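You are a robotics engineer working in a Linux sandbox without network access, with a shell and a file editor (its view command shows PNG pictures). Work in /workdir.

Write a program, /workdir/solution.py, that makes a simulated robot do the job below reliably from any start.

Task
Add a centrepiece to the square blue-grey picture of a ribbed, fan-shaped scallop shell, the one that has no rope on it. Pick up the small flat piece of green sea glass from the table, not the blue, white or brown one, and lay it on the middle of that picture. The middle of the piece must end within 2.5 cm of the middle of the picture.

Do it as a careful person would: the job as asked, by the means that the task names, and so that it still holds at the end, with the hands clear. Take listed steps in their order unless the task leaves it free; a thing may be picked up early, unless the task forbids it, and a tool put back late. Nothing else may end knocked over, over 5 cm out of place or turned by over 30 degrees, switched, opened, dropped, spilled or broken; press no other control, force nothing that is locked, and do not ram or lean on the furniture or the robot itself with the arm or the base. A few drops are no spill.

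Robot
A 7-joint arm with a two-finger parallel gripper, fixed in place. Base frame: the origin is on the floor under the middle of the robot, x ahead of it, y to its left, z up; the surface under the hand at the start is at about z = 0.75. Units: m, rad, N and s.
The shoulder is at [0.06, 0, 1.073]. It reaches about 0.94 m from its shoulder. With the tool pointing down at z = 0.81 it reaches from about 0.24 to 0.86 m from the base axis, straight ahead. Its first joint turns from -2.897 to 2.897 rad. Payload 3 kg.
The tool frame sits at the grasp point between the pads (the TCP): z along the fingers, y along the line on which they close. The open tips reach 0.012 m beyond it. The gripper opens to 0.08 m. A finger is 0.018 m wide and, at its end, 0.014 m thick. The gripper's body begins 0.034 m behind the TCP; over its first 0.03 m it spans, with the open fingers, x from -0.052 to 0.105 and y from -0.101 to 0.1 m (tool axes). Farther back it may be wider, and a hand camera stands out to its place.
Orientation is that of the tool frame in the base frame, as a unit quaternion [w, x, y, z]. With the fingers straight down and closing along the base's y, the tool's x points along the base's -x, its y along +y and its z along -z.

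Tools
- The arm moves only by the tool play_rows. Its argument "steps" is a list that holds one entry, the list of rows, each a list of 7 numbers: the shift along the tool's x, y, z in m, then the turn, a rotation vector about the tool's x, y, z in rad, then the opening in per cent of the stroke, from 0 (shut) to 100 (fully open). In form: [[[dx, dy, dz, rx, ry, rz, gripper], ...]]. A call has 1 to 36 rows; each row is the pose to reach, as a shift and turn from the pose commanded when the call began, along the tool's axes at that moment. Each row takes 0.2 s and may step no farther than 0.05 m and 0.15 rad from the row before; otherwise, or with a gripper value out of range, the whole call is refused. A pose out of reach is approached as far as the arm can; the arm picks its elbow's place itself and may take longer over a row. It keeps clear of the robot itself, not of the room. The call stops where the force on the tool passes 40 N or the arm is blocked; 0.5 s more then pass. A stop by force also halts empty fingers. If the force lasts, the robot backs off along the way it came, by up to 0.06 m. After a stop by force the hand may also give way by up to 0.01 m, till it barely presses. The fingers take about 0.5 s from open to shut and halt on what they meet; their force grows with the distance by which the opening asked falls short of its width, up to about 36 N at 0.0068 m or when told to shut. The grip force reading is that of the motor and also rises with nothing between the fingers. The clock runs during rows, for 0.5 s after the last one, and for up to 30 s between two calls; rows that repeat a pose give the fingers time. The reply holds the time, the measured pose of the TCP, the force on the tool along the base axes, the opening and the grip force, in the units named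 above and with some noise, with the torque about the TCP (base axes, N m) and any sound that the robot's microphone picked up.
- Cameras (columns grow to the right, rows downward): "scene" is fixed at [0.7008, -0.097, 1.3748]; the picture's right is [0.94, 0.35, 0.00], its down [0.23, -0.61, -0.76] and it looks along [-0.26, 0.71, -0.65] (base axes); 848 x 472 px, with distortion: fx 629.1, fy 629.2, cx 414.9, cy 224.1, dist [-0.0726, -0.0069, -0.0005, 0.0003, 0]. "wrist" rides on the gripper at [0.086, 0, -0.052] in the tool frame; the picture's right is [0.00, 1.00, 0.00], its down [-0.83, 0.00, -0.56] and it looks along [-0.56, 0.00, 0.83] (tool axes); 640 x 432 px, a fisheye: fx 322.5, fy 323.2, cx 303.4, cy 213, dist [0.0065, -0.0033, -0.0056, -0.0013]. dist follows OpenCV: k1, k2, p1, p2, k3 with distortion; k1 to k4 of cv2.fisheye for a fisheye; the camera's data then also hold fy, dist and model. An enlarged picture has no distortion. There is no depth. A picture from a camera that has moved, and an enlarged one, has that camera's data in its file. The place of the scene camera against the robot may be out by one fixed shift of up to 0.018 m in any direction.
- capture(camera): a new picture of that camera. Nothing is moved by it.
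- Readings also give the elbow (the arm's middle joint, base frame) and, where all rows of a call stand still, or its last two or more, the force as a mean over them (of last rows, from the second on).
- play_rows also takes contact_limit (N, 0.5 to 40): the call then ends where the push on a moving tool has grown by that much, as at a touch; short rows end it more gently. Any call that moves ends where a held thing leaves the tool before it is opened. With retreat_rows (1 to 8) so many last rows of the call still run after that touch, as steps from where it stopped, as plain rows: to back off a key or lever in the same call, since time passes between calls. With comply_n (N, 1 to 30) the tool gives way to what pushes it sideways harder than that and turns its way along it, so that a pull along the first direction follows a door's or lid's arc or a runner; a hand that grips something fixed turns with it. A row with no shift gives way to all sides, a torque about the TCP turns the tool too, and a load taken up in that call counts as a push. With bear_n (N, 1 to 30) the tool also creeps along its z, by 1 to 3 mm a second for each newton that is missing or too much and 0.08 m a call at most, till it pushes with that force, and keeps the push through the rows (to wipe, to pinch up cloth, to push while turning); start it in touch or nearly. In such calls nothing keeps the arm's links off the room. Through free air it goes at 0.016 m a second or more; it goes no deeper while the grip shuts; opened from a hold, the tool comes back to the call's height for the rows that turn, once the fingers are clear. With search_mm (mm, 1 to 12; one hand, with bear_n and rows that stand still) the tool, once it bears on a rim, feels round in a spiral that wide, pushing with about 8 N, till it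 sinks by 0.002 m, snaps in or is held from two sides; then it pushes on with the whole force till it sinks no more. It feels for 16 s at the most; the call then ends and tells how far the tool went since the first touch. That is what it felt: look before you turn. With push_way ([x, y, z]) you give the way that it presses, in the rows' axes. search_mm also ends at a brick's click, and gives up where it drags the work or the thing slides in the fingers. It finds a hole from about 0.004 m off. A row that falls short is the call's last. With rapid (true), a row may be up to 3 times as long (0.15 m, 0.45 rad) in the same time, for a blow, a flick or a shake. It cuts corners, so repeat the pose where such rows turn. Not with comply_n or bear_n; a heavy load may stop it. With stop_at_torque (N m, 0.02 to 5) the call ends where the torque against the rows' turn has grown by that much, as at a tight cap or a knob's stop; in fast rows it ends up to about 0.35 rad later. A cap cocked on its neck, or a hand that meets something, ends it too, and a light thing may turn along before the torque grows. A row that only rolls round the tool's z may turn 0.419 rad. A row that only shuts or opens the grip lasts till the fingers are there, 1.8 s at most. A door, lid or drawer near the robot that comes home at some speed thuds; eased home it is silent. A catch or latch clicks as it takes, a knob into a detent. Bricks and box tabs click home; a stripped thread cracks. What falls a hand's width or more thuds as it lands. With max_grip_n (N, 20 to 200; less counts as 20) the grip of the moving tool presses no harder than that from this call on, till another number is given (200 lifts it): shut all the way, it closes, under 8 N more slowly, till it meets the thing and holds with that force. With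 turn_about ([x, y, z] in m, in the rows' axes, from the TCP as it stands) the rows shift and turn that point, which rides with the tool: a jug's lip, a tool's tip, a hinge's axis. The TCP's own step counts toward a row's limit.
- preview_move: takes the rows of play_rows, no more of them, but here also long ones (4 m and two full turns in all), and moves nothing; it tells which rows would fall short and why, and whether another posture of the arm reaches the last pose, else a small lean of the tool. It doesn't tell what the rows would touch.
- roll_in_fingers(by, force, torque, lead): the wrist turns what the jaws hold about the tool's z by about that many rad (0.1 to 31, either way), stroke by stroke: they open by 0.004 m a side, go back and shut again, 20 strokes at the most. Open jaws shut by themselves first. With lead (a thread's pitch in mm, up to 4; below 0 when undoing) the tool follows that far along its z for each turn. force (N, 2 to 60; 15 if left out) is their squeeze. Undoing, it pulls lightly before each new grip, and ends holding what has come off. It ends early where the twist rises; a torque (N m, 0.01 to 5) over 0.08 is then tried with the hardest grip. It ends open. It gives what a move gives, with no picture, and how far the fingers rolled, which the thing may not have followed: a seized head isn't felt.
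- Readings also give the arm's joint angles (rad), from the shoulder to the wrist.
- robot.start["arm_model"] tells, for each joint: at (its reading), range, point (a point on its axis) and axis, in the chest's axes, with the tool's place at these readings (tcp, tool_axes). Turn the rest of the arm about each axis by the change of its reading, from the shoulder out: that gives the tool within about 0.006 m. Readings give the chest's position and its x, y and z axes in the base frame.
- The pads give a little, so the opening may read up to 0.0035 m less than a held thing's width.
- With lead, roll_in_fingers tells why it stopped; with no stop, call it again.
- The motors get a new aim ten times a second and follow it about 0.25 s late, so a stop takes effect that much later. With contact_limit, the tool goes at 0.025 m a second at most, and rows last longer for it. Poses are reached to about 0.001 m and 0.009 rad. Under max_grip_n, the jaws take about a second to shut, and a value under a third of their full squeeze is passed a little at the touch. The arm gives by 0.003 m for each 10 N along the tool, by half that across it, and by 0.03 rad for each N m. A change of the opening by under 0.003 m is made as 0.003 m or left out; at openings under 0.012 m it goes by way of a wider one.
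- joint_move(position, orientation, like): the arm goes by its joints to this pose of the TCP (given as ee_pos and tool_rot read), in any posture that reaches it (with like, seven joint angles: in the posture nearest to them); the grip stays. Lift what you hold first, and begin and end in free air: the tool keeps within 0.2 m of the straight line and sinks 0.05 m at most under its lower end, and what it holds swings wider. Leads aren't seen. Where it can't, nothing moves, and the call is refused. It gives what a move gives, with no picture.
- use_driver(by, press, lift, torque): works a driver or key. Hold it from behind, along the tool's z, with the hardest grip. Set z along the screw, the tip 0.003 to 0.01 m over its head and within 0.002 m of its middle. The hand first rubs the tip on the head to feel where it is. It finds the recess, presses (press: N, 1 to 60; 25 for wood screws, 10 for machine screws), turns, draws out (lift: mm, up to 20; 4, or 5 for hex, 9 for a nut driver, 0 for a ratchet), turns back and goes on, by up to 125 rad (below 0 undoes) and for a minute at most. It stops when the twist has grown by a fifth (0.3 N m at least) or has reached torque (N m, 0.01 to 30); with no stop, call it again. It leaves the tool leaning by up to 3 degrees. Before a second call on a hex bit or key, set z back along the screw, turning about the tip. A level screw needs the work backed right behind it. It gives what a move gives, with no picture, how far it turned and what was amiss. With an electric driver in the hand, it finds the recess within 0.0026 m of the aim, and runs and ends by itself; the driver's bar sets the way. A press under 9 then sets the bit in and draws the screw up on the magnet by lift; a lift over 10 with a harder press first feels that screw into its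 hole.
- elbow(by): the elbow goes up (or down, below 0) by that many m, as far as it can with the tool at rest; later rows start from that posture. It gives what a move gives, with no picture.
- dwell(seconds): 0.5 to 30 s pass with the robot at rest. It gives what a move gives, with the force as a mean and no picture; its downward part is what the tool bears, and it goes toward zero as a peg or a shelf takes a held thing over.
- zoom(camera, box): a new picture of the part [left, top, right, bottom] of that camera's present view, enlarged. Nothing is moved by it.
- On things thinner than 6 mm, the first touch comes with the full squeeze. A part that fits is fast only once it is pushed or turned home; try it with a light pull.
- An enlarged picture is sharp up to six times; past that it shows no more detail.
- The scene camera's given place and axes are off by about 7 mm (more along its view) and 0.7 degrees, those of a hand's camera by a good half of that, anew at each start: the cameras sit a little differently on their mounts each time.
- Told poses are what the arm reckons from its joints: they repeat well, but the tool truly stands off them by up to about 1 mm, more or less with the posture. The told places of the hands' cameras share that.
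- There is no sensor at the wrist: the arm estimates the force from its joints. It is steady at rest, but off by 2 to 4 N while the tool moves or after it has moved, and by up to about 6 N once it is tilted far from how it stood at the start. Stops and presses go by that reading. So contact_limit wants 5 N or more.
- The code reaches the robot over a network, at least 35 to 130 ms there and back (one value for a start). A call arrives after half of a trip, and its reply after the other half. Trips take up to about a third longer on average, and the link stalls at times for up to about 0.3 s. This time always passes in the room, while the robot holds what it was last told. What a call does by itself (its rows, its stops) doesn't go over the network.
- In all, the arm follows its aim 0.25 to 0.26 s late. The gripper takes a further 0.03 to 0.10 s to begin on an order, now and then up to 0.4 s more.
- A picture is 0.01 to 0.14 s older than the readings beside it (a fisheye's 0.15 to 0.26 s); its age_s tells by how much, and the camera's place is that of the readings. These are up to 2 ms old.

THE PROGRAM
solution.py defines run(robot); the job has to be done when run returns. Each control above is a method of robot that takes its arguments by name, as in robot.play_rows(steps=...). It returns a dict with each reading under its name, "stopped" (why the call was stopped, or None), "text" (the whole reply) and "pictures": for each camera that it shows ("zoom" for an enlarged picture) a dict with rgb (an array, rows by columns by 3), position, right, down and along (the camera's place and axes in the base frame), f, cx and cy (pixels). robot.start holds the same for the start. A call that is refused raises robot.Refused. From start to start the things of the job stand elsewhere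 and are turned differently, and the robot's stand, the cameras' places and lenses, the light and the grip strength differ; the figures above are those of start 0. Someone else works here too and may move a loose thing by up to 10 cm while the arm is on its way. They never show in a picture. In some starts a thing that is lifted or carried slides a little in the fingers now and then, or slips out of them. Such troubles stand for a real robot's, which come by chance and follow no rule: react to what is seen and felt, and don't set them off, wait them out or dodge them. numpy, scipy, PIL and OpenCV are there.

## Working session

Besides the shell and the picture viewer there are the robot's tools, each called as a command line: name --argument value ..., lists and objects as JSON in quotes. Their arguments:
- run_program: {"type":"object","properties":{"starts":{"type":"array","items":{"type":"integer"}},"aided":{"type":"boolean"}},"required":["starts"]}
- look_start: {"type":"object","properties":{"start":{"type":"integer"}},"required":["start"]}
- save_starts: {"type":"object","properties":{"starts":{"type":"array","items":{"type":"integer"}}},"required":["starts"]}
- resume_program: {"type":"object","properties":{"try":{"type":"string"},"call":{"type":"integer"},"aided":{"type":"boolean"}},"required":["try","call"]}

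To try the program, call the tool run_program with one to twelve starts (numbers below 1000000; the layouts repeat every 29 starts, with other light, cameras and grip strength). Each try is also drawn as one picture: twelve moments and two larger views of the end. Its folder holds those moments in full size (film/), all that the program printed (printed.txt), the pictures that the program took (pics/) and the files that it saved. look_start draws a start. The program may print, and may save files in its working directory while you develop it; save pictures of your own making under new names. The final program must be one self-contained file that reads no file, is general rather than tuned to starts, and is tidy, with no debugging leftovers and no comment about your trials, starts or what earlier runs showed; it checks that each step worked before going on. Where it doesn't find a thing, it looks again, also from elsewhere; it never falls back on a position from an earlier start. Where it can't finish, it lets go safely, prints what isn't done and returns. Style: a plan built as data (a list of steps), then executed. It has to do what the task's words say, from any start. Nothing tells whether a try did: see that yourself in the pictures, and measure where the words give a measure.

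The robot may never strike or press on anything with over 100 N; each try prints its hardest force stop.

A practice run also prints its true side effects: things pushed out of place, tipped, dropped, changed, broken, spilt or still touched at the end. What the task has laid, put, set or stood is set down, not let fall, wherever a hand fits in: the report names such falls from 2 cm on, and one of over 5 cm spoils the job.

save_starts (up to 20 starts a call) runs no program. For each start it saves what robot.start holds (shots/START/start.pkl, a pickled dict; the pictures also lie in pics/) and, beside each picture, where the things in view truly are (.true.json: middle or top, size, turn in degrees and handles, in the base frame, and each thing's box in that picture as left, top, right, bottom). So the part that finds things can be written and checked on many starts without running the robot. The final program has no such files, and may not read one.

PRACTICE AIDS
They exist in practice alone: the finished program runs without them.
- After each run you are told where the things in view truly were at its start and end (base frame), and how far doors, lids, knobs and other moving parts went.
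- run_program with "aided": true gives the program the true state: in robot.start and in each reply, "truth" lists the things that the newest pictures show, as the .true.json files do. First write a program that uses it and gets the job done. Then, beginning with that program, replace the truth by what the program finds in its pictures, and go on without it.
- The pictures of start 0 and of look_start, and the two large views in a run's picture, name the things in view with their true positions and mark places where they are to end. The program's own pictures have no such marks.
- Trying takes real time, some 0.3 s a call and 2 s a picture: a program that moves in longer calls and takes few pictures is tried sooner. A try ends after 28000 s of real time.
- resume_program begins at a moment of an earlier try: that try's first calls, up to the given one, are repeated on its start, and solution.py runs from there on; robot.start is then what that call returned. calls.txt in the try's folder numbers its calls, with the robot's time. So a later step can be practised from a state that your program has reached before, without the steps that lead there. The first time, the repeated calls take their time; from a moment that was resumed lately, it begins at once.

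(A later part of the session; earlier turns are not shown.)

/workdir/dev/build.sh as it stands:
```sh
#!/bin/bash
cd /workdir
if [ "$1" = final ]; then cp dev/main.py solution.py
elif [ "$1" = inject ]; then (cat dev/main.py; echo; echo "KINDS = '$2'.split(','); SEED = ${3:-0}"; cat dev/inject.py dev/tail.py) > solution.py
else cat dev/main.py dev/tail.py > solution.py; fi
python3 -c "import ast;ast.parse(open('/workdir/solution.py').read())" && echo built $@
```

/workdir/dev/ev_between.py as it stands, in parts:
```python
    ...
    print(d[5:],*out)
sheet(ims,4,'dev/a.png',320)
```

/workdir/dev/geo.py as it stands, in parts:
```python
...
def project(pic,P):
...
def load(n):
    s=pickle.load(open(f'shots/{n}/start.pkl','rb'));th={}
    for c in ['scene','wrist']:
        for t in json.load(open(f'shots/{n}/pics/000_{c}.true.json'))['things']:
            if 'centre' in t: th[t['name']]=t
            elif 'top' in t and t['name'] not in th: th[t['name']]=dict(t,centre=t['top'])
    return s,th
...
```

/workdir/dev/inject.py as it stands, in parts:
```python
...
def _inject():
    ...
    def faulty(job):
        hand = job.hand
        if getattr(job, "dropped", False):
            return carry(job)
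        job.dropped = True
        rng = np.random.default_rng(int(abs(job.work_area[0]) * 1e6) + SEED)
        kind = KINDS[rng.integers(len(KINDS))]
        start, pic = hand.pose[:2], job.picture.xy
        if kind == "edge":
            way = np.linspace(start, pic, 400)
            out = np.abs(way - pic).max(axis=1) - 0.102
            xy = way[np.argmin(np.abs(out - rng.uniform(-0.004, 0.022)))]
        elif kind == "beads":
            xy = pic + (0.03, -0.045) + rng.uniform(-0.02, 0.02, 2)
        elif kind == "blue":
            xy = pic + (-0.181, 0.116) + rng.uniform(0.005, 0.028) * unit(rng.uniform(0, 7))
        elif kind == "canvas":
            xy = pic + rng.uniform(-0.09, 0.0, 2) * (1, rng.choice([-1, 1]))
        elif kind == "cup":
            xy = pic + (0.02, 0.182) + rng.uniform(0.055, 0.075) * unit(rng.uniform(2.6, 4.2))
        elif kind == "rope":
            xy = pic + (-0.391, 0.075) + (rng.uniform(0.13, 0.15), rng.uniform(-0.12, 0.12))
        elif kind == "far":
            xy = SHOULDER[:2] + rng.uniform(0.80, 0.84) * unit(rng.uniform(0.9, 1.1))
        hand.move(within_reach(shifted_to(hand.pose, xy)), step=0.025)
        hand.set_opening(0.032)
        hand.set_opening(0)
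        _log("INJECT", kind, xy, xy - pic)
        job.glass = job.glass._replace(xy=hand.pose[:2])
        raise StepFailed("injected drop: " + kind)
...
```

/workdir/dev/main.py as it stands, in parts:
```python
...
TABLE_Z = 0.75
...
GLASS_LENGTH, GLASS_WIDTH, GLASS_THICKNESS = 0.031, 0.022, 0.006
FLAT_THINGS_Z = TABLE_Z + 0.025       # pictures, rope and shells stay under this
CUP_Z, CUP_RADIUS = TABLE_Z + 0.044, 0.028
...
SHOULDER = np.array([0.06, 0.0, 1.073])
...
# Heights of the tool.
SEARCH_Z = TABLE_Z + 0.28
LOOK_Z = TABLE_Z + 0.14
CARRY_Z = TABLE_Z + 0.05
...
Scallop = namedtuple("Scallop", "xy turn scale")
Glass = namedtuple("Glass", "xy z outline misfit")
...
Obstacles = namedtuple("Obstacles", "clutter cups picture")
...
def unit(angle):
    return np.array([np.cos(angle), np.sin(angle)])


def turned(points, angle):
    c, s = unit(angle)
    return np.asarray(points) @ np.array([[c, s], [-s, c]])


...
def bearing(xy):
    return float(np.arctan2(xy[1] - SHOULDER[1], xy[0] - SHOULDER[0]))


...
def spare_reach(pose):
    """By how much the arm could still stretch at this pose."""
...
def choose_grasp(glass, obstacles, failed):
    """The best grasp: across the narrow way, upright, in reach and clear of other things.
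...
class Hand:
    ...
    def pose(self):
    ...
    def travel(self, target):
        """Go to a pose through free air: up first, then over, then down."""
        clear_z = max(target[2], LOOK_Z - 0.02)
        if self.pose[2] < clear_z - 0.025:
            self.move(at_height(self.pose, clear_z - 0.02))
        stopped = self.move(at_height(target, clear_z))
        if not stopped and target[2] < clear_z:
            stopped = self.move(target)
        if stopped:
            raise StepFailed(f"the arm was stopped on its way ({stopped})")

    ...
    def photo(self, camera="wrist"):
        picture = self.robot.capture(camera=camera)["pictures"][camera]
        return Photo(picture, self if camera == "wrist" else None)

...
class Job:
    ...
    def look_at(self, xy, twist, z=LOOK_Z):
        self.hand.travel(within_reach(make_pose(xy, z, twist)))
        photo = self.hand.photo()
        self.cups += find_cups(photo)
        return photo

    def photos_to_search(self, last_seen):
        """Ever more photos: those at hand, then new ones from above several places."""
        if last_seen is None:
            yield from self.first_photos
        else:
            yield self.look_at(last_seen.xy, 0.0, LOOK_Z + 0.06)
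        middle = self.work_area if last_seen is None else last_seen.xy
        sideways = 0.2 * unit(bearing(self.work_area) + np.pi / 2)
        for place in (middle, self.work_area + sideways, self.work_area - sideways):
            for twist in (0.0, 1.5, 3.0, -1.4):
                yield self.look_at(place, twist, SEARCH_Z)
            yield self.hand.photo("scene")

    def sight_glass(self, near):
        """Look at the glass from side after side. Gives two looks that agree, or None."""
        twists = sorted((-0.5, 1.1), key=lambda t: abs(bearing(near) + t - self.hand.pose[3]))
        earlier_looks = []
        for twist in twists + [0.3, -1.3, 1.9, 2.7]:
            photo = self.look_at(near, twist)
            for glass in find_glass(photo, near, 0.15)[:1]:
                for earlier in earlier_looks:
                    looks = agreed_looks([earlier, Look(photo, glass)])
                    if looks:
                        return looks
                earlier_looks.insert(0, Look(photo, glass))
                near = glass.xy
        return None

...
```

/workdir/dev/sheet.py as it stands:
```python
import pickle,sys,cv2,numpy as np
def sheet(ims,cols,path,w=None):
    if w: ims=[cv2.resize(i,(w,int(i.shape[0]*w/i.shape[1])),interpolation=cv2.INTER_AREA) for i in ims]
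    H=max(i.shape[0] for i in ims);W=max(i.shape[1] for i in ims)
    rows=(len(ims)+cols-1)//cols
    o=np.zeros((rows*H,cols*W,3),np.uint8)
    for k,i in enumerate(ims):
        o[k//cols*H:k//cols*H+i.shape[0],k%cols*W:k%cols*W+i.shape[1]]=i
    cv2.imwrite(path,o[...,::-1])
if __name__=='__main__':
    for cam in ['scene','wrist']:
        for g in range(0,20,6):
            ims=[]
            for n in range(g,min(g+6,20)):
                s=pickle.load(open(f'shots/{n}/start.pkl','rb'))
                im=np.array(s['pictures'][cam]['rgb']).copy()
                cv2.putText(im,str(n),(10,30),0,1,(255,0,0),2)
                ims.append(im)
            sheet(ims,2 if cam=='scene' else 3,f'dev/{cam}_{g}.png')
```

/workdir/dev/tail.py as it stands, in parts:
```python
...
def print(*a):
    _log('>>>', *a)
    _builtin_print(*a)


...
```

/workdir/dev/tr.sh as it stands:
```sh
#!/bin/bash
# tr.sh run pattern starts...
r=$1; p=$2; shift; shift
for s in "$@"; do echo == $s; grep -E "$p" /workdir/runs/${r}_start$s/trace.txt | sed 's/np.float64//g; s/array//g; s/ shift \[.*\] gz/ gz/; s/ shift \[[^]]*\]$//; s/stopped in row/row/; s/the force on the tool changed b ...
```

```bash
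cd /workdir && dev/tr.sh 014 'INJ|play.*left|grasp|>>>|pick|carry:' 31 36 29 | sed 's/Grasp(pose=//; s/ pic \[[^]]*\]//' | cut -c1-170;  dev/tr.sh 014 'INJ|grasp|measure the glass' 32 35 39 33 | sed 's/Grasp(pose=//; s/.*glass \[/glass [/; s/cups.*//' | cut -c1-170; grep -n "left the" -B3 runs/014_start31/trace.txt | cut -c1-200
```

```text
== 31
   grasp ([0.4695, 0.45  , 0.762 , 1.1524, 0.    , 0.    ]), opening=(0.03210397190105589)) ('twist 0.32 aside', ([0., 0.]))
>>> line up: the glass does not show where it was measured
   grasp ([0.4484, 0.5033, 0.762 , 1.2335, 0.    , 0.    ]), opening=(0.0321787741428763)) ('twist 0.32 aside', ([0., 0.]))
[48.6s cpu 0.0] pick up: pose [ 0.4486  0.5033  0.7997  1.2298 -0.0012  0.0016] open 0.0181 glass [0.4484 0.5033]
   play 5 {} -> row 5: the held thing left the tool; the commanded pose is now the measured one z 0.7997 F [ 1.5  0.7 -0.5]
INJECT rope [0.3565 0.4998] [-0.2559  0.0657]
[52.6s cpu 0.0] carry: pose [ 0.356   0.4993  0.7997  1.3526 -0.0028  0.0003] open 0.0000 glass [0.356  0.4993]
>>> carry: injected drop: rope
   grasp ([ 0.3634,  0.4878,  0.762 , -0.2656,  0.    , -0.    ]), opening=(0.03967451728654302)) ('twist -1.28 aside', ([0., 0.]))
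[98.0s cpu 0.0] pick up: pose [ 0.3637  0.4878  0.7994 -0.2688  0.0017 -0.0022] open 0.0261 glass [0.3634 0.4878]
   play 12 {} -> row 5: the held thing left the tool; the commanded pose is now the measured one z 0.8000 F [ 1.6 -0.9  0.5]
[99.5s cpu 0.0] carry: pose [ 0.4653  0.466   0.8    -0.4109 -0.0039  0.0008] open 0.0000 glass [0.4653 0.466 ]
>>> carry: the glass slipped out of the fingers
   grasp ([ 0.4376,  0.5042,  0.762 ,  2.608 ,  0.    , -0.    ]), opening=(0.032075433792819935)) ('twist 1.68 aside', ([0., 0.]))
[142.4s cpu 0.0] pick up: pose [0.4371 0.504  0.7998 2.6094 0.0016 0.0058] open 0.0181 glass [0.4376 0.5042]
[144.9s cpu 0.4] carry: pose [0.6125 0.4337 0.8005 2.3494 0.0052 0.0021] open 0.0181 glass [0.6125 0.4337]
>>> Done: the green sea glass lies 0.4 cm from the middle of the scallop picture.
== 36
   grasp ([0.4571, 0.4126, 0.762 , 0.2445, 0.    , 0.    ]), opening=(0.03201223666785942)) ('twist -0.56 aside', ([0., 0.]))
>>> line up: the glass has been moved
   grasp ([ 0.4514,  0.3307,  0.762 , -0.0985,  0.    , -0.    ]), opening=(0.033482535662713545)) ('twist -0.80 aside', ([0., 0.]))
[53.7s cpu 0.0] pick up: pose [ 0.4514  0.3302  0.8005 -0.102   0.0001  0.002 ] open 0.0192 glass [0.4514 0.3307]
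INJECT beads [0.6599 0.3264] [ 0.0475 -0.0572]
[59.4s cpu 0.0] carry: pose [ 0.659   0.3274  0.8008 -0.301   0.0043  0.0014] open 0.0000 glass [0.659  0.3274]
>>> carry: injected drop: beads
   grasp ([0.6547, 0.3284, 0.7831, 0.1046, 0.    , 0.    ]), opening=(0.035316395299686)) ('twist -0.40 aside', ([0., 0.]))
[107.2s cpu 0.0] pick up: pose [0.6536 0.3284 0.7996 0.1101 0.0019 0.0021] open 0.0181 glass [0.6547 0.3284]
   play 4 {} -> row 4: the held thing left the tool; the commanded pose is now the measured one z 0.8001 F [-0.8  0.6 -0.4]
[108.7s cpu 0.0] carry: pose [0.6116 0.3839 0.8001 0.2105 0.0038 0.0024] open 0.0000 glass [0.6116 0.3839]
>>> carry: the glass slipped out of the fingers
   grasp ([0.6225, 0.3723, 0.782 , 0.2647, 0.    , 0.    ]), opening=(0.03370750720459986)) ('twist -0.32 aside', ([0., 0.]))
[155.3s cpu 0.0] pick up: pose [ 0.6225  0.3726  0.7996  0.2688  0.0005 -0.004 ] open 0.0185 glass [0.6225 0.3723]
[156.5s cpu 0.4] carry: pose [ 0.6123  0.3842  0.8005  0.2869  0.0026 -0.0037] open 0.0185 glass [0.6123 0.3842]
>>> Done: the green sea glass lies 0.1 cm from the middle of the scallop picture.
== 29
   grasp ([ 0.4766,  0.5589,  0.762 ,  2.7702,  0.    , -0.    ]), opening=(0.032362186887665574)) ('twist 1.84 aside', ([0., 0.]))
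[36.8s cpu 0.0] pick up: pose [ 0.4765  0.559   0.7994  2.7754  0.0009 -0.0063] open 0.0181 glass [0.4766 0.5589]
INJECT beads [0.6806 0.3437] [ 0.0181 -0.0414]
[42.8s cpu 0.0] carry: pose [ 0.6805  0.3433  0.7995  2.3531  0.0022 -0.0052] open 0.0000 glass [0.6805 0.3433]
>>> carry: injected drop: beads
   grasp ([ 0.6807,  0.3437,  0.7836,  2.3457,  0.    , -0.    ]), opening=(0.03533324474573785)) ('twist 1.84 aside', ([0., 0.]))
>>> line up: the glass does not show where it was measured
   grasp ([ 0.7061,  0.4284,  0.7798,  2.0255, -0.    ,  0.    ]), opening=(0.03308560754684205)) ('twist 1.44 aside', ([0., 0.]))
[106.2s cpu 0.0] pick up: pose [ 0.7059  0.4287  0.7993  2.0288 -0.0011 -0.0017] open 0.0178 glass [0.7061 0.4284]
[107.7s cpu 0.4] carry: pose [ 0.6622  0.3845  0.8001  2.01   -0.0021 -0.0034] open 0.0178 glass [0.6622 0.3845]
>>> Done: the green sea glass lies 0.2 cm from the middle of the scallop picture.
== 32
glass [0.45   0.5434] gz 0.7530 misfit 0.19 
   grasp ([ 0.45  ,  0.5434,  0.762 , -0.0117,  0.    , -0.    ]), opening=(0.03219360617980278)) ('twist -0.96 aside', ([0., 0.]))
glass [0.4253 0.6197] gz 0.7530 misfit 0.15 
   grasp ([ 0.4253,  0.6197,  0.762 , -0.1618,  0.    , -0.    ]), opening=(0.03229862140472921)) ('twist -1.20 aside', ([0., 0.]))
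INJECT cup [0.5996 0.5148] [-0.0114  0.1303]
glass [0.598  0.5237] gz 0.7530 misfit 0.12 
   grasp ([0.598 , 0.5237, 0.762 , 0.5319, 0.    , 0.    ]), opening=(0.03281373560608168)) ('twist -0.24 aside', ([0., 0.]))
== 35
glass [0.4148 0.3937] gz 0.7530 misfit 0.14 
   grasp ([0.4148, 0.3937, 0.762 , 1.0773, 0.    , 0.    ]), opening=(0.03279282922099422)) ('twist 0.24 aside', ([0., 0.]))
INJECT far [0.5463 0.647 ] [-0.0659  0.263 ]
glass [0.5443 0.6488] gz 0.7530 misfit 0.14 
   grasp ([0.5458, 0.6496, 0.7632, 0.4496, 0.1351, 0.0652]), opening=(0.036036807659725376)) ('twist -0.48 aside', ([0.0015, 0.0007]))
glass [0.5021 0.6882] gz 0.7530 misfit 0.17 
   grasp ([0.5031, 0.6901, 0.7635, 1.0798, 0.0943, 0.1764]), opening=(0.03258858207716098)) ('twist 0.08 aside', ([0.001 , 0.0019]))
== 39
glass [0.356  0.2722] gz 0.7530 misfit 0.28 
   grasp ([0.354 , 0.2709, 0.762 , 0.5835, 0.    , 0.    ]), opening=(0.03565498271917471)) ('twist -0.16 aside', ([-0.0021, -0.0014]))
INJECT cup [0.627  0.5599] [-0.0353  0.1763]
glass [0.636  0.5605] gz 0.7530 misfit 0.14 
   grasp ([0.6299, 0.5562, 0.762 , 0.6117, 0.    , 0.    ]), opening=(0.03260095616432365)) ('twist -0.16 aside', ([-0.0061, -0.0043]))
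== 33
glass [0.2122 0.2662] gz 0.7530 misfit 0.31 
   grasp ([0.2122, 0.2662, 0.762 , 1.3715, 0.    , 0.    ]), opening=(0.03084210540576934)) ('twist 0.32 aside', ([0., 0.]))
INJECT beads [0.5918 0.3404] [ 0.0293 -0.0431]
glass [0.5878 0.3451] gz 0.7738 misfit 0.20 
   grasp ([0.5878, 0.3451, 0.7828, 1.0591, 0.    , 0.    ]), opening=(0.03487825018979693)) ('twist 0.48 aside', ([0., 0.]))
20-   play 14 {'contact_limit': 6} -> stopped in row 9: the force on the tool changed by as much as was asked; the commanded pose now lies z 0.7625 F [ 0.8  0.  -0.3]
21-[45.9s cpu 0.0] reach down: pose [ 0.4487  0.5032  0.7625  1.2298 -0.0012  0.0016] open 0.0319 pic [0.6124 0.4341] glass [0.4484 0.5033] shift [-0.0029 -0.0046  0.0017]
22-[48.6s cpu 0.0] pick up: pose [ 0.4486  0.5033  0.7997  1.2298 -0.0012  0.0016] open 0.0181 pic [0.6124 0.4341] glass [0.4484 0.5033] shift [-0.0029 -0.0046  0.0017]
23:   play 5 {} -> stopped in row 5: the held thing left the tool; the commanded pose is now the measured one z 0.7997 F [ 1.5  0.7 -0.5]
--
40-   play 15 {'contact_limit': 6} -> stopped in row 10: the force on the tool changed by as much as was asked; the commanded pose now lie z 0.7623 F [-0.3 -0.4 -0.2]
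41-[95.3s cpu 0.0] reach down: pose [ 0.3634  0.4876  0.7623 -0.2688  0.0017 -0.0022] open 0.0399 pic [0.6122 0.4345] glass [0.3634 0.4878] shift [-0.0036 -0.0045  0.0018]
42-[98.0s cpu 0.0] pick up: pose [ 0.3637  0.4878  0.7994 -0.2688  0.0017 -0.0022] open 0.0261 pic [0.6122 0.4345] glass [0.3634 0.4878] shift [-0.0036 -0.0045  0.0018]
43:   play 12 {} -> stopped in row 5: the held thing left the tool; the commanded pose is now the measured one z 0.8000 F [ 1.6 -0.9  0.5]
```

```bash
cd /workdir && python3 - <<'EOF'
import sys;sys.path.insert(0,'dev')
import geo,numpy as np,json,glob
np.set_printoptions(precision=2,suppress=True)
import main as S
for n in list(range(20))+list(range(29,49))+list(range(58,78)):
    s,th=geo.load(n)
    p=s['pictures']['scene'];pos=np.array(p['position']);al=np.array(p['along'])
    wa=(pos+al*(0.75-pos[2])/al[2])[:2]
    print(n,np.array(s['ee_pos']),wa,end=' | ' if n%3!=2 else '\n')
names=set()
for f in glob.glob('shots/*/pics/*.true.json'):
    for t in json.load(open(f))['things']: names.add(t['name'])
print(names)
EOF
```

```text
0 [0.39 0.4  1.01] [0.45 0.59] | 1 [0.39 0.34 1.02] [0.4  0.51] | 2 [0.38 0.34 1.03] [0.34 0.49]
3 [0.11 0.53 1.05] [0.35 0.23] | 4 [0.5  0.08 0.99] [0.44 0.06] | 5 [0.43 0.3  0.97] [0.36 0.42]
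6 [0.45 0.14 0.97] [0.42 0.22] | 7 [0.16 0.39 0.95] [0.4  0.61] | 8 [0.37 0.14 1.05] [0.6 0.3]
9 [0.34 0.34 0.96] [0.4  0.25] | 10 [0.52 0.2  0.99] [0.44 0.24] | 11 [ 0.49 -0.01  0.96] [0.43 0.23]
12 [0.02 0.45 1.03] [0.52 0.14] | 13 [0.48 0.03 1.01] [0.28 0.34] | 14 [0.3  0.4  0.96] [0.47 0.39]
15 [0.13 0.36 0.99] [0.41 0.16] | 16 [0.43 0.21 1.01] [0.65 0.29] | 17 [0.38 0.41 1.05] [0.33 0.43]
18 [0.51 0.03 1.02] [0.32 0.29] | 19 [0.49 0.02 0.98] [0.64 0.28] | 29 [ 0.49 -0.03  1.05] [0.43 0.26]
30 [0.43 0.01 1.05] [0.72 0.2 ] | 31 [0.22 0.47 1.05] [0.35 0.41] | 32 [0.38 0.3  1.03] [0.3  0.48]
33 [ 0.44 -0.03  1.05] [0.52 0.07] | 34 [0.07 0.54 1.02] [0.33 0.42] | 35 [0.5  0.04 0.97] [0.45 0.23]
36 [ 0.67 -0.07  1.  ] [0.45 0.14] | 37 [0.43 0.13 0.97] [0.41 0.39] | 38 [0.23 0.44 0.99] [0.39 0.37]
39 [0.49 0.17 1.04] [0.6  0.12] | 40 [ 0.48 -0.03  1.01] [0.32 0.27] | 41 [0.45 0.18 0.97] [0.67 0.31]
42 [0.42 0.37 0.96] [0.33 0.33] | 43 [0.11 0.51 0.95] [0.43 0.43] | 44 [0.45 0.05 1.02] [0.4  0.25]
45 [0.2  0.46 0.96] [0.39 0.35] | 46 [0.47 0.12 1.01] [0.63 0.36] | 47 [0.43 0.26 1.03] [0.46 0.19]
48 [0.5  0.25 1.01] [0.68 0.34] | 58 [0.48 0.12 0.97] [0.45 0.36] | 59 [0.34 0.44 1.05] [0.39 0.34]
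60 [0.39 0.4  1.05] [0.39 0.55] | 61 [0.41 0.25 1.01] [0.66 0.29] | 62 [0.2  0.45 1.02] [0.22 0.38]
63 [0.41 0.26 1.04] [0.76 0.44] | 64 [0.5  0.09 1.04] [0.45 0.25] | 65 [0.37 0.31 1.03] [0.41 0.38]
66 [0.43 0.22 0.98] [0.41 0.42] | 67 [0.47 0.05 1.01] [0.52 0.23] | 68 [0.16 0.42 1.  ] [0.37 0.35]
69 [0.41 0.26 1.  ] [0.37 0.47] | 70 [0.51 0.15 0.96] [0.65 0.39] | 71 [0.41 0.38 0.98] [0.31 0.35]
72 [0.33 0.4  0.99] [0.47 0.29] | 73 [0.54 0.07 0.99] [0.55 0.19] | 74 [0.51 0.02 1.05] [0.44 0.3 ]
75 [0.21 0.48 1.04] [0.35 0.44] | 76 [0.52 0.11 0.99] [0.44 0.24] | 77 [0.47 0.13 0.95] [0.64 0.32]
{'rope knot', 'auger shell', 'nautilus picture', 'dried starfish', 'brown sea glass', 'hanging rope', 'black cup', 'whelk shell', 'ocean-wash canvas', 'blue sea glass', 'scallop canvas', 'green sea glass', 'sand dollar', 'white sea glass', 'white scallop shell'}
```

View /workdir/runs/014_start31/film.png

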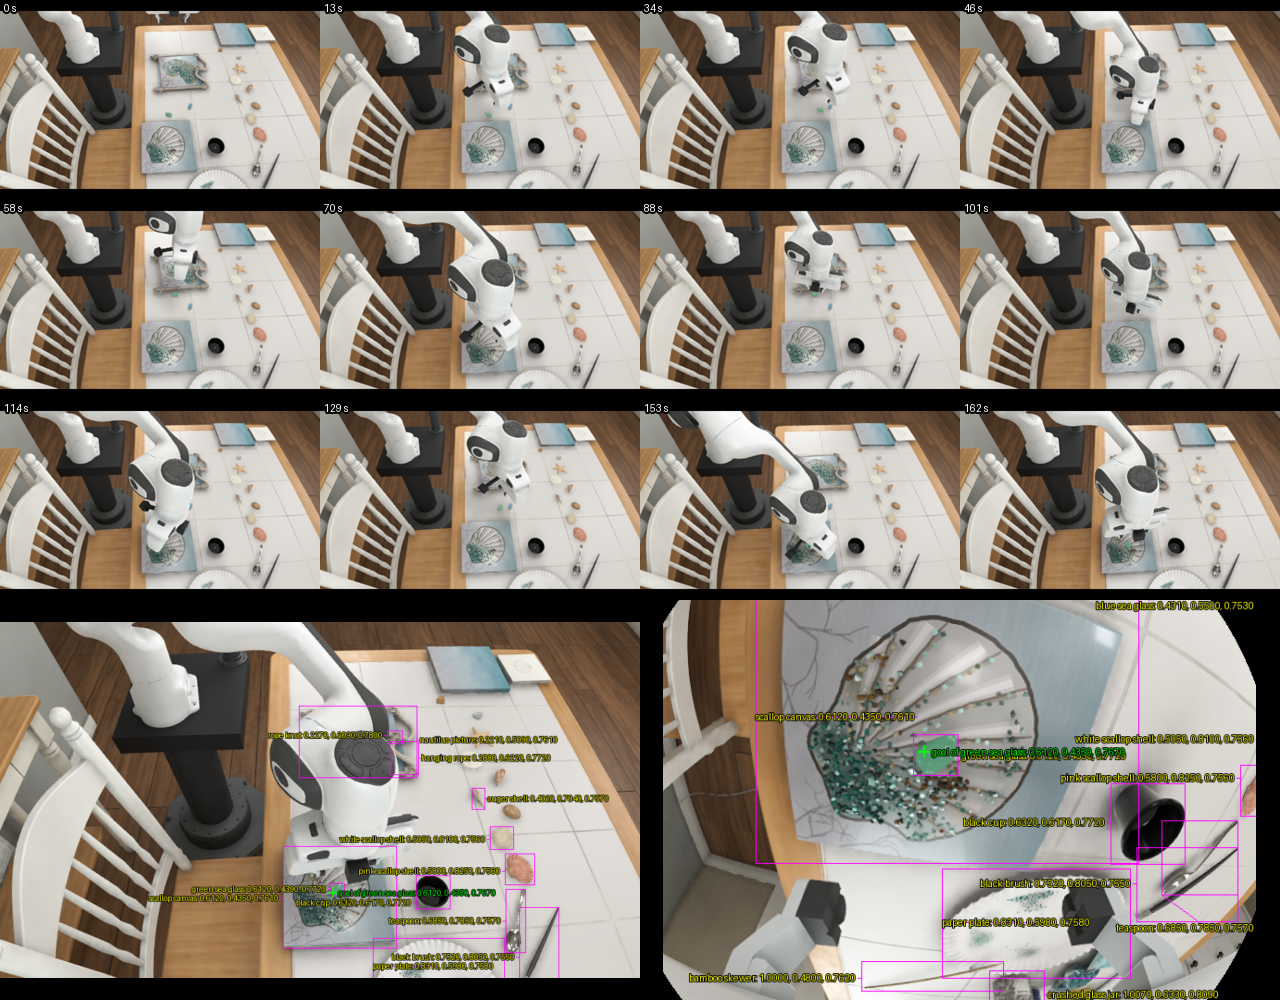

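```bash
cd /workdir && python3 - <<'EOF'
import sys;sys.path.insert(0,'dev')
import geo,numpy as np,cv2
from sheet import sheet
ims=[]
for n in (2,31,60,14,43,72):
    s,th=geo.load(n);im=np.array(s['pictures']['scene']['rgb']).copy()
    p=s['pictures']['scene']
    cv2.putText(im,str(n),(10,30),0,1,(255,0,0),2);ims.append(im);print(n,im.shape,np.round(p['position'],2))
sheet(ims,2,'dev/a.png')
EOF
```

```text
2 (472, 848, 3) [1.03 0.18 1.3 ]
31 (472, 848, 3) [0.88 0.38 1.5 ]
60 (472, 848, 3) [ 0.69 -0.06  1.41]
14 (472, 848, 3) [0.81 0.76 1.47]
43 (472, 848, 3) [0.95 0.63 1.46]
72 (472, 848, 3) [0.76 0.99 1.27]
```

View /workdir/dev/a.png

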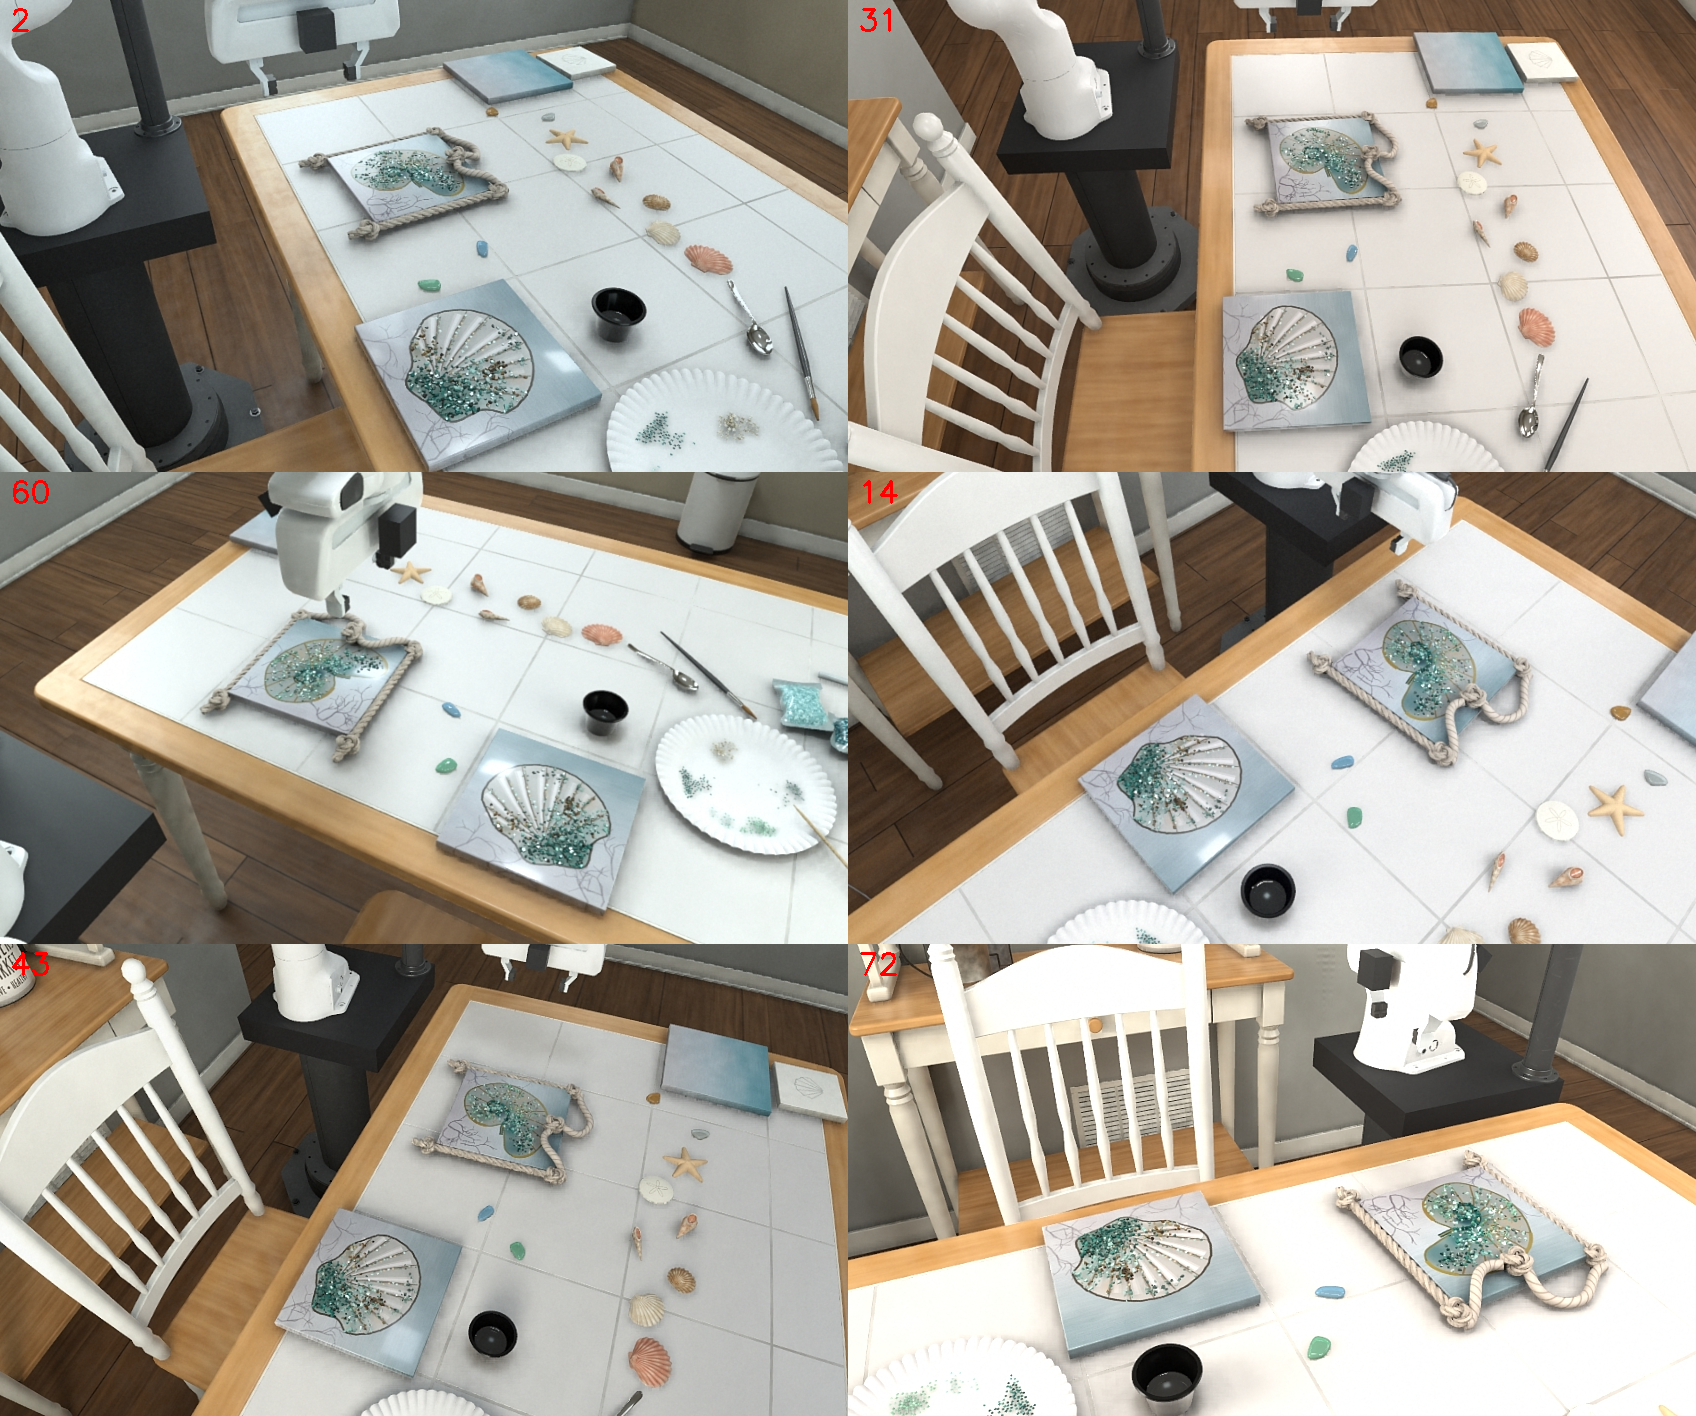

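```bash
cd /workdir && python3 - <<'EOF'
import sys;sys.path.insert(0,'dev')
import geo,numpy as np
from scipy.optimize import least_squares
a=geo.load(31)[0]['pictures']['scene'];b=geo.load(43)[0]['pictures']['scene']
def r(P):
    u,v,_=geo.project(a,P[None]);u2,v2,_=geo.project(b,(P+[0.05,0,0])[None])
    return [u[0]-79,v[0]-113,u2[0]-134,v2[0]-14]
s=least_squares(r,np.array([0.4,-0.1,1.0]));print(s.x,s.fun)
EOF
```

```text
[ 0.34089263 -0.05997107  1.02547236] [-0.37732874  3.96533009  1.75623808 -4.19718645]
```

```bash
cd /workdir && python3 - <<'EOF'
s=open('dev/main.py').read()
def between(a,b): return s[s.index(a):s.index(b)]
def rep(old,new):
    global s
    assert s.count(old)==1,(s.count(old),old)
    s=s.replace(old,new)
rep("SEARCH_Z = TABLE_Z + 0.28\n","SEARCH_Z = TABLE_Z + 0.37             # clear of the chair's back\n")
rep("        clear_z = max(target[2], LOOK_Z - 0.02)\n","        clear_z = max(target[2], self.pose[2] - 0.03, LOOK_Z - 0.02)\n")
rep(between("    def photos_to_search(","    def sight_glass("),'''    def photos_to_search(self, last_seen):
        """Ever more photos: first of where the thing was last seen, then from high above."""
        if last_seen is None:
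            yield from self.first_photos
        else:
            for twist in (0.0, 1.5, 3.0):
                yield self.look_at(last_seen.xy, twist, LOOK_Z + 0.06)
        middle = self.picture.xy if self.picture else self.work_area
        sideways = 0.25 * unit(bearing(middle) + np.pi / 2)
        for place in (middle, middle + sideways, middle - sideways):
            for twist in (-1.4, 0.0, 1.5, 3.0):
                yield self.look_at(place, twist, SEARCH_Z)
            yield self.hand.photo("scene")

''')
open('dev/main.py','w').write(s)
EOF
python3 - <<'EOF'
import sys,time;sys.path.insert(0,'/workdir/dev')
import main as S,numpy as np
np.set_printoptions(precision=3,suppress=True)
class V:
    def sample(self,e,p): return np.zeros(len(p))
a=np.linspace(0,6.28,30);out=np.c_[0.0155*np.cos(a),0.0102*np.sin(a)]
ob=S.Obstacles([(V(),None)],[np.array([0.68,0.617])],S.Scallop(np.array([0.662,0.435]),0,1))
for r in (0.78,0.8,0.82,0.84,0.85,0.86,0.865,0.87,0.875):
    for ang in (0,1.57):
        g=S.Glass(S.SHOULDER[:2]+r*S.unit(1.0),0.753,S.turned(out,1.0+ang),0.1)
        t=time.time();G=S.choose_grasp(g,ob,[])
        print(r,ang,G and (G.pose,'twist %.2f lean %.2f open %.3f spare %.4f'%(G.pose[3]-S.bearing(G.pose),np.hypot(*G.pose[4:]),G.opening,S.spare_reach(G.pose))),'%.1fs'%(time.time()-t))
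EOF
```

```text
0.78 0 (array([0.481, 0.656, 0.762, 1.   , 0.   , 0.   ]), 'twist 0.00 lean 0.00 open 0.032 spare 0.0192') 0.2s
0.78 1.57 (array([ 0.481,  0.656,  0.762,  2.52 , -0.   ,  0.   ]), 'twist 1.52 lean 0.00 open 0.032 spare 0.0192') 0.2s
0.8 0 (array([0.493, 0.674, 0.763, 1.   , 0.054, 0.084]), 'twist 0.00 lean 0.10 open 0.032 spare 0.0170') 0.1s
0.8 1.57 (array([ 0.492,  0.675,  0.763,  1.96 , -0.057,  0.139]), 'twist 0.96 lean 0.15 open 0.036 spare 0.0142') 0.1s
0.82 0 (array([0.504, 0.692, 0.764, 1.   , 0.108, 0.168]), 'twist 0.00 lean 0.20 open 0.032 spare 0.0132') 0.1s
0.82 1.57 (array([0.504, 0.69 , 0.764, 3.32 , 0.295, 0.053]), 'twist 2.32 lean 0.30 open 0.038 spare 0.0135') 0.1s
0.84 0 (array([0.514, 0.707, 0.764, 4.12 , 0.195, 0.29 ]), 'twist 3.12 lean 0.35 open 0.032 spare 0.0170') 0.1s
0.84 1.57 (array([0.514, 0.707, 0.764, 3.8  , 0.277, 0.214]), 'twist 2.80 lean 0.35 open 0.042 spare 0.0138') 0.1s
0.85 0 (array([0.519, 0.715, 0.765, 4.12 , 0.223, 0.332]), 'twist 3.12 lean 0.40 open 0.032 spare 0.0139') 0.1s
0.85 1.57 (array([0.519, 0.715, 0.765, 4.12 , 0.223, 0.332]), 'twist 3.12 lean 0.40 open 0.043 spare 0.0139') 0.1s
0.86 0 (array([0.525, 0.724, 0.765, 4.12 , 0.223, 0.332]), 'twist 3.12 lean 0.40 open 0.032 spare 0.0041') 0.1s
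0.86 1.57 (array([0.525, 0.724, 0.765, 4.12 , 0.223, 0.332]), 'twist 3.12 lean 0.40 open 0.043 spare 0.0041') 0.1s
0.865 0 None 0.1s
0.865 1.57 None 0.1s
0.87 0 None 0.0s
0.87 1.57 None 0.1s
0.875 0 None 0.1s
0.875 1.57 None 0.1s
```

```bash
cd /workdir && sed -i 's/FLAT_THINGS_Z = TABLE_Z + 0.025 /FLAT_THINGS_Z = TABLE_Z + 0.023 /' dev/main.py && sed -i 's/rng.uniform(0.80, 0.84) \* unit(rng.uniform(0.9, 1.1))/rng.uniform(0.85, 0.865) * unit(rng.uniform(0.88, 1.0))/' dev/inject.py && dev/build.sh inject far 0
```

```text
built inject far 0
```

run_program --starts '[5,46,47]'

```text
start 5: the program ran to its end; ended at 221 s after 156 calls; force stops 0; side effects: green sea glass was let fall 4 cm into its place; picture: runs/015_start5/film.png
truly, at the start (base frame, m): green sea glass middle [0.42, 0.599, 0.753], turned 155.0 degrees; scallop canvas top [0.612, 0.435, 0.767], turned -180.0 degrees; scallop canvas middle [0.612, 0.435, 0.761], turned -180.0 degrees; blue sea glass middle [0.431, 0.55, 0.753], turned -180.0 degrees; nautilus picture middle [0.221, 0.509, 0.761], turned -177.0 degrees; hanging rope middle [0.288, 0.622, 0.772]; rope knot middle [0.227, 0.609, 0.78], turned 180.0 degrees; black cup middle [0.632, 0.617, 0.772], turned -180.0 degrees
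truly, at the end (base frame, m): green sea glass middle [0.555, 0.72, 0.753], turned 104.0 degrees; scallop canvas top [0.612, 0.435, 0.767], turned -180.0 degrees; white scallop shell middle [0.505, 0.81, 0.756], turned 150.0 degrees; black cup middle [0.632, 0.617, 0.772], turned -180.0 degrees; pink scallop shell middle [0.58, 0.825, 0.756], turned -165.0 degrees; teaspoon middle [0.685, 0.785, 0.757], turned -30.0 degrees; auger shell middle [0.402, 0.784, 0.757], turned -160.0 degrees; brown cockle shell middle [0.44, 0.855, 0.757], turned -130.0 degrees; blue sea glass middle [0.431, 0.55, 0.753], turned -180.0 degrees; black brush middle [0.752, 0.805, 0.755], turned -41.0 degrees; whelk shell middle [0.348, 0.851, 0.762], turned 155.0 degrees; hanging rope middle [0.288, 0.622, 0.772]; sand dollar middle [0.285, 0.8, 0.754], turned -180.0 degrees; scallop canvas middle [0.612, 0.435, 0.761], turned -180.0 degrees; paper plate middle [0.831, 0.598, 0.758], turned -180.0 degrees; rope knot middle [0.227, 0.609, 0.78], turned 180.0 degrees
line up: the glass does not show where it was measured
carry: injected drop: far
line up: the glass lies out of reach
line up: the glass lies out of reach
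line up: the glass lies out of reach
line up: the glass lies out of reach
line up: the glass lies out of reach
line up: the glass lies out of reach
line up: the glass lies out of reach
line up: the glass lies out of reach
line up: the glass lies out of reach
line up: the glass lies out of reach
line up: the glass lies out of reach
line up: the glass lies out of reach
line up: the glass lies out of reach
Not done: the green sea glass is not known to lie on the middle of the scallop picture. Steps left: line up, reach down, pick up, carry, set down, check.

start 46: the program ran to its end; ended at 132 s after 85 calls; force stops 0; side effects: none; picture: runs/015_start46/film.png
truly, at the start (base frame, m): green sea glass middle [0.403, 0.609, 0.753], turned -32.0 degrees; scallop canvas top [0.612, 0.434, 0.767], turned -180.0 degrees; scallop canvas middle [0.612, 0.434, 0.761], turned -180.0 degrees
truly, at the end (base frame, m): green sea glass middle [0.607, 0.431, 0.772], turned 30.0 degrees; scallop canvas top [0.612, 0.433, 0.767], turned -180.0 degrees; scallop canvas middle [0.612, 0.433, 0.761], turned -180.0 degrees; black cup middle [0.632, 0.616, 0.772], turned 180.0 degrees; blue sea glass middle [0.431, 0.55, 0.753], turned 180.0 degrees; paper plate middle [0.831, 0.598, 0.758], turned 180.0 degrees; teaspoon middle [0.685, 0.785, 0.757], turned -30.0 degrees; hanging rope middle [0.288, 0.622, 0.772]; white scallop shell middle [0.505, 0.81, 0.756], turned 150.0 degrees; pink scallop shell middle [0.58, 0.824, 0.756], turned -165.0 degrees; nautilus picture middle [0.221, 0.509, 0.761], turned -177.0 degrees; black brush middle [0.752, 0.805, 0.755], turned -41.0 degrees; bamboo skewer middle [1.0, 0.479, 0.762], turned -124.0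 degrees; auger shell middle [0.403, 0.784, 0.757], turned -160.0 degrees; rope knot middle [0.227, 0.609, 0.78], turned 180.0 degrees; crushed glass jar lid middle [1.008, 0.633, 0.865], turned -172.0 degrees
line up: the glass has been moved
carry: injected drop: far
Done: the green sea glass lies 0.7 cm from the middle of the scallop picture.

start 47: the program ran to its end; ended at 137 s after 86 calls; force stops 0; side effects: none; picture: runs/015_start47/film.png
truly, at the start (base frame, m): green sea glass middle [0.324, 0.321, 0.753], turned -40.0 degrees; scallop canvas top [0.612, 0.434, 0.767], turned -180.0 degrees; scallop canvas middle [0.612, 0.434, 0.761], turned -180.0 degrees; blue sea glass middle [0.431, 0.55, 0.753], turned 180.0 degrees; nautilus picture middle [0.221, 0.509, 0.761], turned -177.0 degrees
truly, at the end (base frame, m): green sea glass middle [0.608, 0.429, 0.772], turned 28.0 degrees; scallop canvas top [0.613, 0.43, 0.767], turned -180.0 degrees; scallop canvas middle [0.613, 0.43, 0.761], turned -180.0 degrees; black cup middle [0.632, 0.616, 0.772], turned 180.0 degrees; blue sea glass middle [0.431, 0.55, 0.753], turned 180.0 degrees; paper plate middle [0.831, 0.598, 0.758], turned 180.0 degrees; teaspoon middle [0.685, 0.785, 0.757], turned -30.0 degrees; white scallop shell middle [0.505, 0.81, 0.756], turned 150.0 degrees; pink scallop shell middle [0.58, 0.824, 0.756], turned -165.0 degrees; nautilus picture middle [0.221, 0.509, 0.761], turned -177.0 degrees; black brush middle [0.752, 0.805, 0.755], turned -41.0 degrees; bamboo skewer middle [1.0, 0.479, 0.762], turned -124.0 degrees
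line up: the glass has been moved
carry: injected drop: far
Done: the green sea glass lies 0.7 cm from the middle of the scallop picture.
```

```bash
cd /workdir && dev/tr.sh 015 'INJ|play.*row|grasp|>>>|pick' 5 46 47 | sed 's/Grasp(pose=//; s/ pic \[[^]]*\]//' | cut -c1-170; dev/build.sh inject blue 0
```

```text
== 5
   grasp ([ 0.4202,  0.5985,  0.762 , -0.011 ,  0.    , -0.    ]), opening=(0.032059139190894176)) ('twist -1.04 aside', ([0., 0.]))
>>> line up: the glass does not show where it was measured
   grasp ([ 0.4602,  0.6797,  0.7624, -0.1606,  0.0494, -0.008 ]), opening=(0.03215611504184736)) ('twist -1.20 aside', ([ 0.0005, -0.0001]))
   play 15 {'contact_limit': 6} -> row 10: touch z 0.7633 F [-0.3 -0.5  1.2]
[53.3s cpu 0.0] pick up: pose [ 0.4597  0.68    0.7999 -0.1663  0.0475 -0.008 ] open 0.0181 glass [0.4596 0.6798]
INJECT far [0.5452 0.7051] [-0.0671  0.2701]
>>> carry: injected drop: far
   grasp None None
>>> line up: the glass lies out of reach
   grasp None None
>>> line up: the glass lies out of reach
   grasp None None
>>> line up: the glass lies out of reach
   grasp None None
>>> line up: the glass lies out of reach
   grasp None None
>>> line up: the glass lies out of reach
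   grasp None None
>>> line up: the glass lies out of reach
   grasp None None
>>> line up: the glass lies out of reach
   grasp None None
>>> line up: the glass lies out of reach
   grasp None None
>>> line up: the glass lies out of reach
   grasp None None
>>> line up: the glass lies out of reach
   grasp None None
>>> line up: the glass lies out of reach
   grasp None None
>>> line up: the glass lies out of reach
   grasp None None
>>> line up: the glass lies out of reach
>>> Not done: the green sea glass is not known to lie on the middle of the scallop picture. Steps left: line up, reach down, pick up, carry, set down, check.
== 46
   grasp ([ 0.4017,  0.6107,  0.762 , -0.2193,  0.    , -0.    ]), opening=(0.031688462709691195)) ('twist -1.28 aside', ([0., 0.]))
>>> line up: the glass has been moved
   grasp ([ 0.3742,  0.567 ,  0.762 ,  2.6649,  0.    , -0.    ]), opening=(0.03198126086245279)) ('twist 1.60 aside', ([0., 0.]))
   play 16 {'contact_limit': 6} -> row 9: touch z 0.7628 F [ 0.7 -1.8  0.4]
[53.4s cpu 0.0] pick up: pose [ 0.374   0.5661  0.7996  2.6633 -0.0078  0.0019] open 0.0180 glass [0.3742 0.567 ]
INJECT far [0.5411 0.7183] [-0.0719  0.2836]
>>> carry: injected drop: far
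   grasp ([0.5379, 0.7051, 0.7646, 3.7751, 0.3224, 0.2368]), opening=(0.03754104549658005)) ('twist 2.80 aside', ([0.0001, 0.0001]))
   play 16 {'contact_limit': 6} -> row 10: touch z 0.7656 F [ 0.9 -2.1  0. ]
[107.5s cpu 0.0] pick up: pose [0.5372 0.7051 0.7993 3.7722 0.3211 0.236 ] open 0.0170 glass [0.5378 0.705 ]
   play 15 {'contact_limit': 6} -> row 12: touch z 0.7844 F [-0.2 -0.9  0.4]
>>> Done: the green sea glass lies 0.7 cm from the middle of the scallop picture.
== 47
   grasp ([ 0.3236,  0.3223,  0.762 ,  2.6453,  0.    , -0.    ]), opening=(0.03156360803204544)) ('twist 1.76 aside', ([0., 0.]))
>>> line up: the glass has been moved
   grasp ([ 0.3992,  0.3498,  0.762 , -0.6393,  0.    , -0.    ]), opening=(0.03160915117649926)) ('twist -1.44 aside', ([0., 0.]))
   play 15 {'contact_limit': 6} -> row 8: touch z 0.7628 F [-1.5  1.7  1.6]
[59.4s cpu 0.0] pick up: pose [ 0.3991  0.3497  0.7992 -0.6429 -0.0051  0.0038] open 0.0177 glass [0.3992 0.3498]
INJECT far [0.5448 0.7023] [-0.0674  0.268 ]
>>> carry: injected drop: far
   grasp ([0.5497, 0.7029, 0.7646, 3.7624, 0.3254, 0.2327]), opening=(0.03798423413620686)) ('twist 2.80 aside', ([0.0001, 0.0001]))
   play 15 {'contact_limit': 6} -> row 8: touch z 0.7655 F [ 0.2 -0.2  0.9]
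[113.5s cpu 0.0] pick up: pose [0.5495 0.703  0.8001 3.7573 0.3248 0.2406] open 0.0177 glass [0.5495 0.7028]
   play 15 {'contact_limit': 6} -> row 10: touch z 0.7839 F [ 1.8 -0.7  0.6]
>>> Done: the green sea glass lies 0.7 cm from the middle of the scallop picture.
built inject blue 0
```

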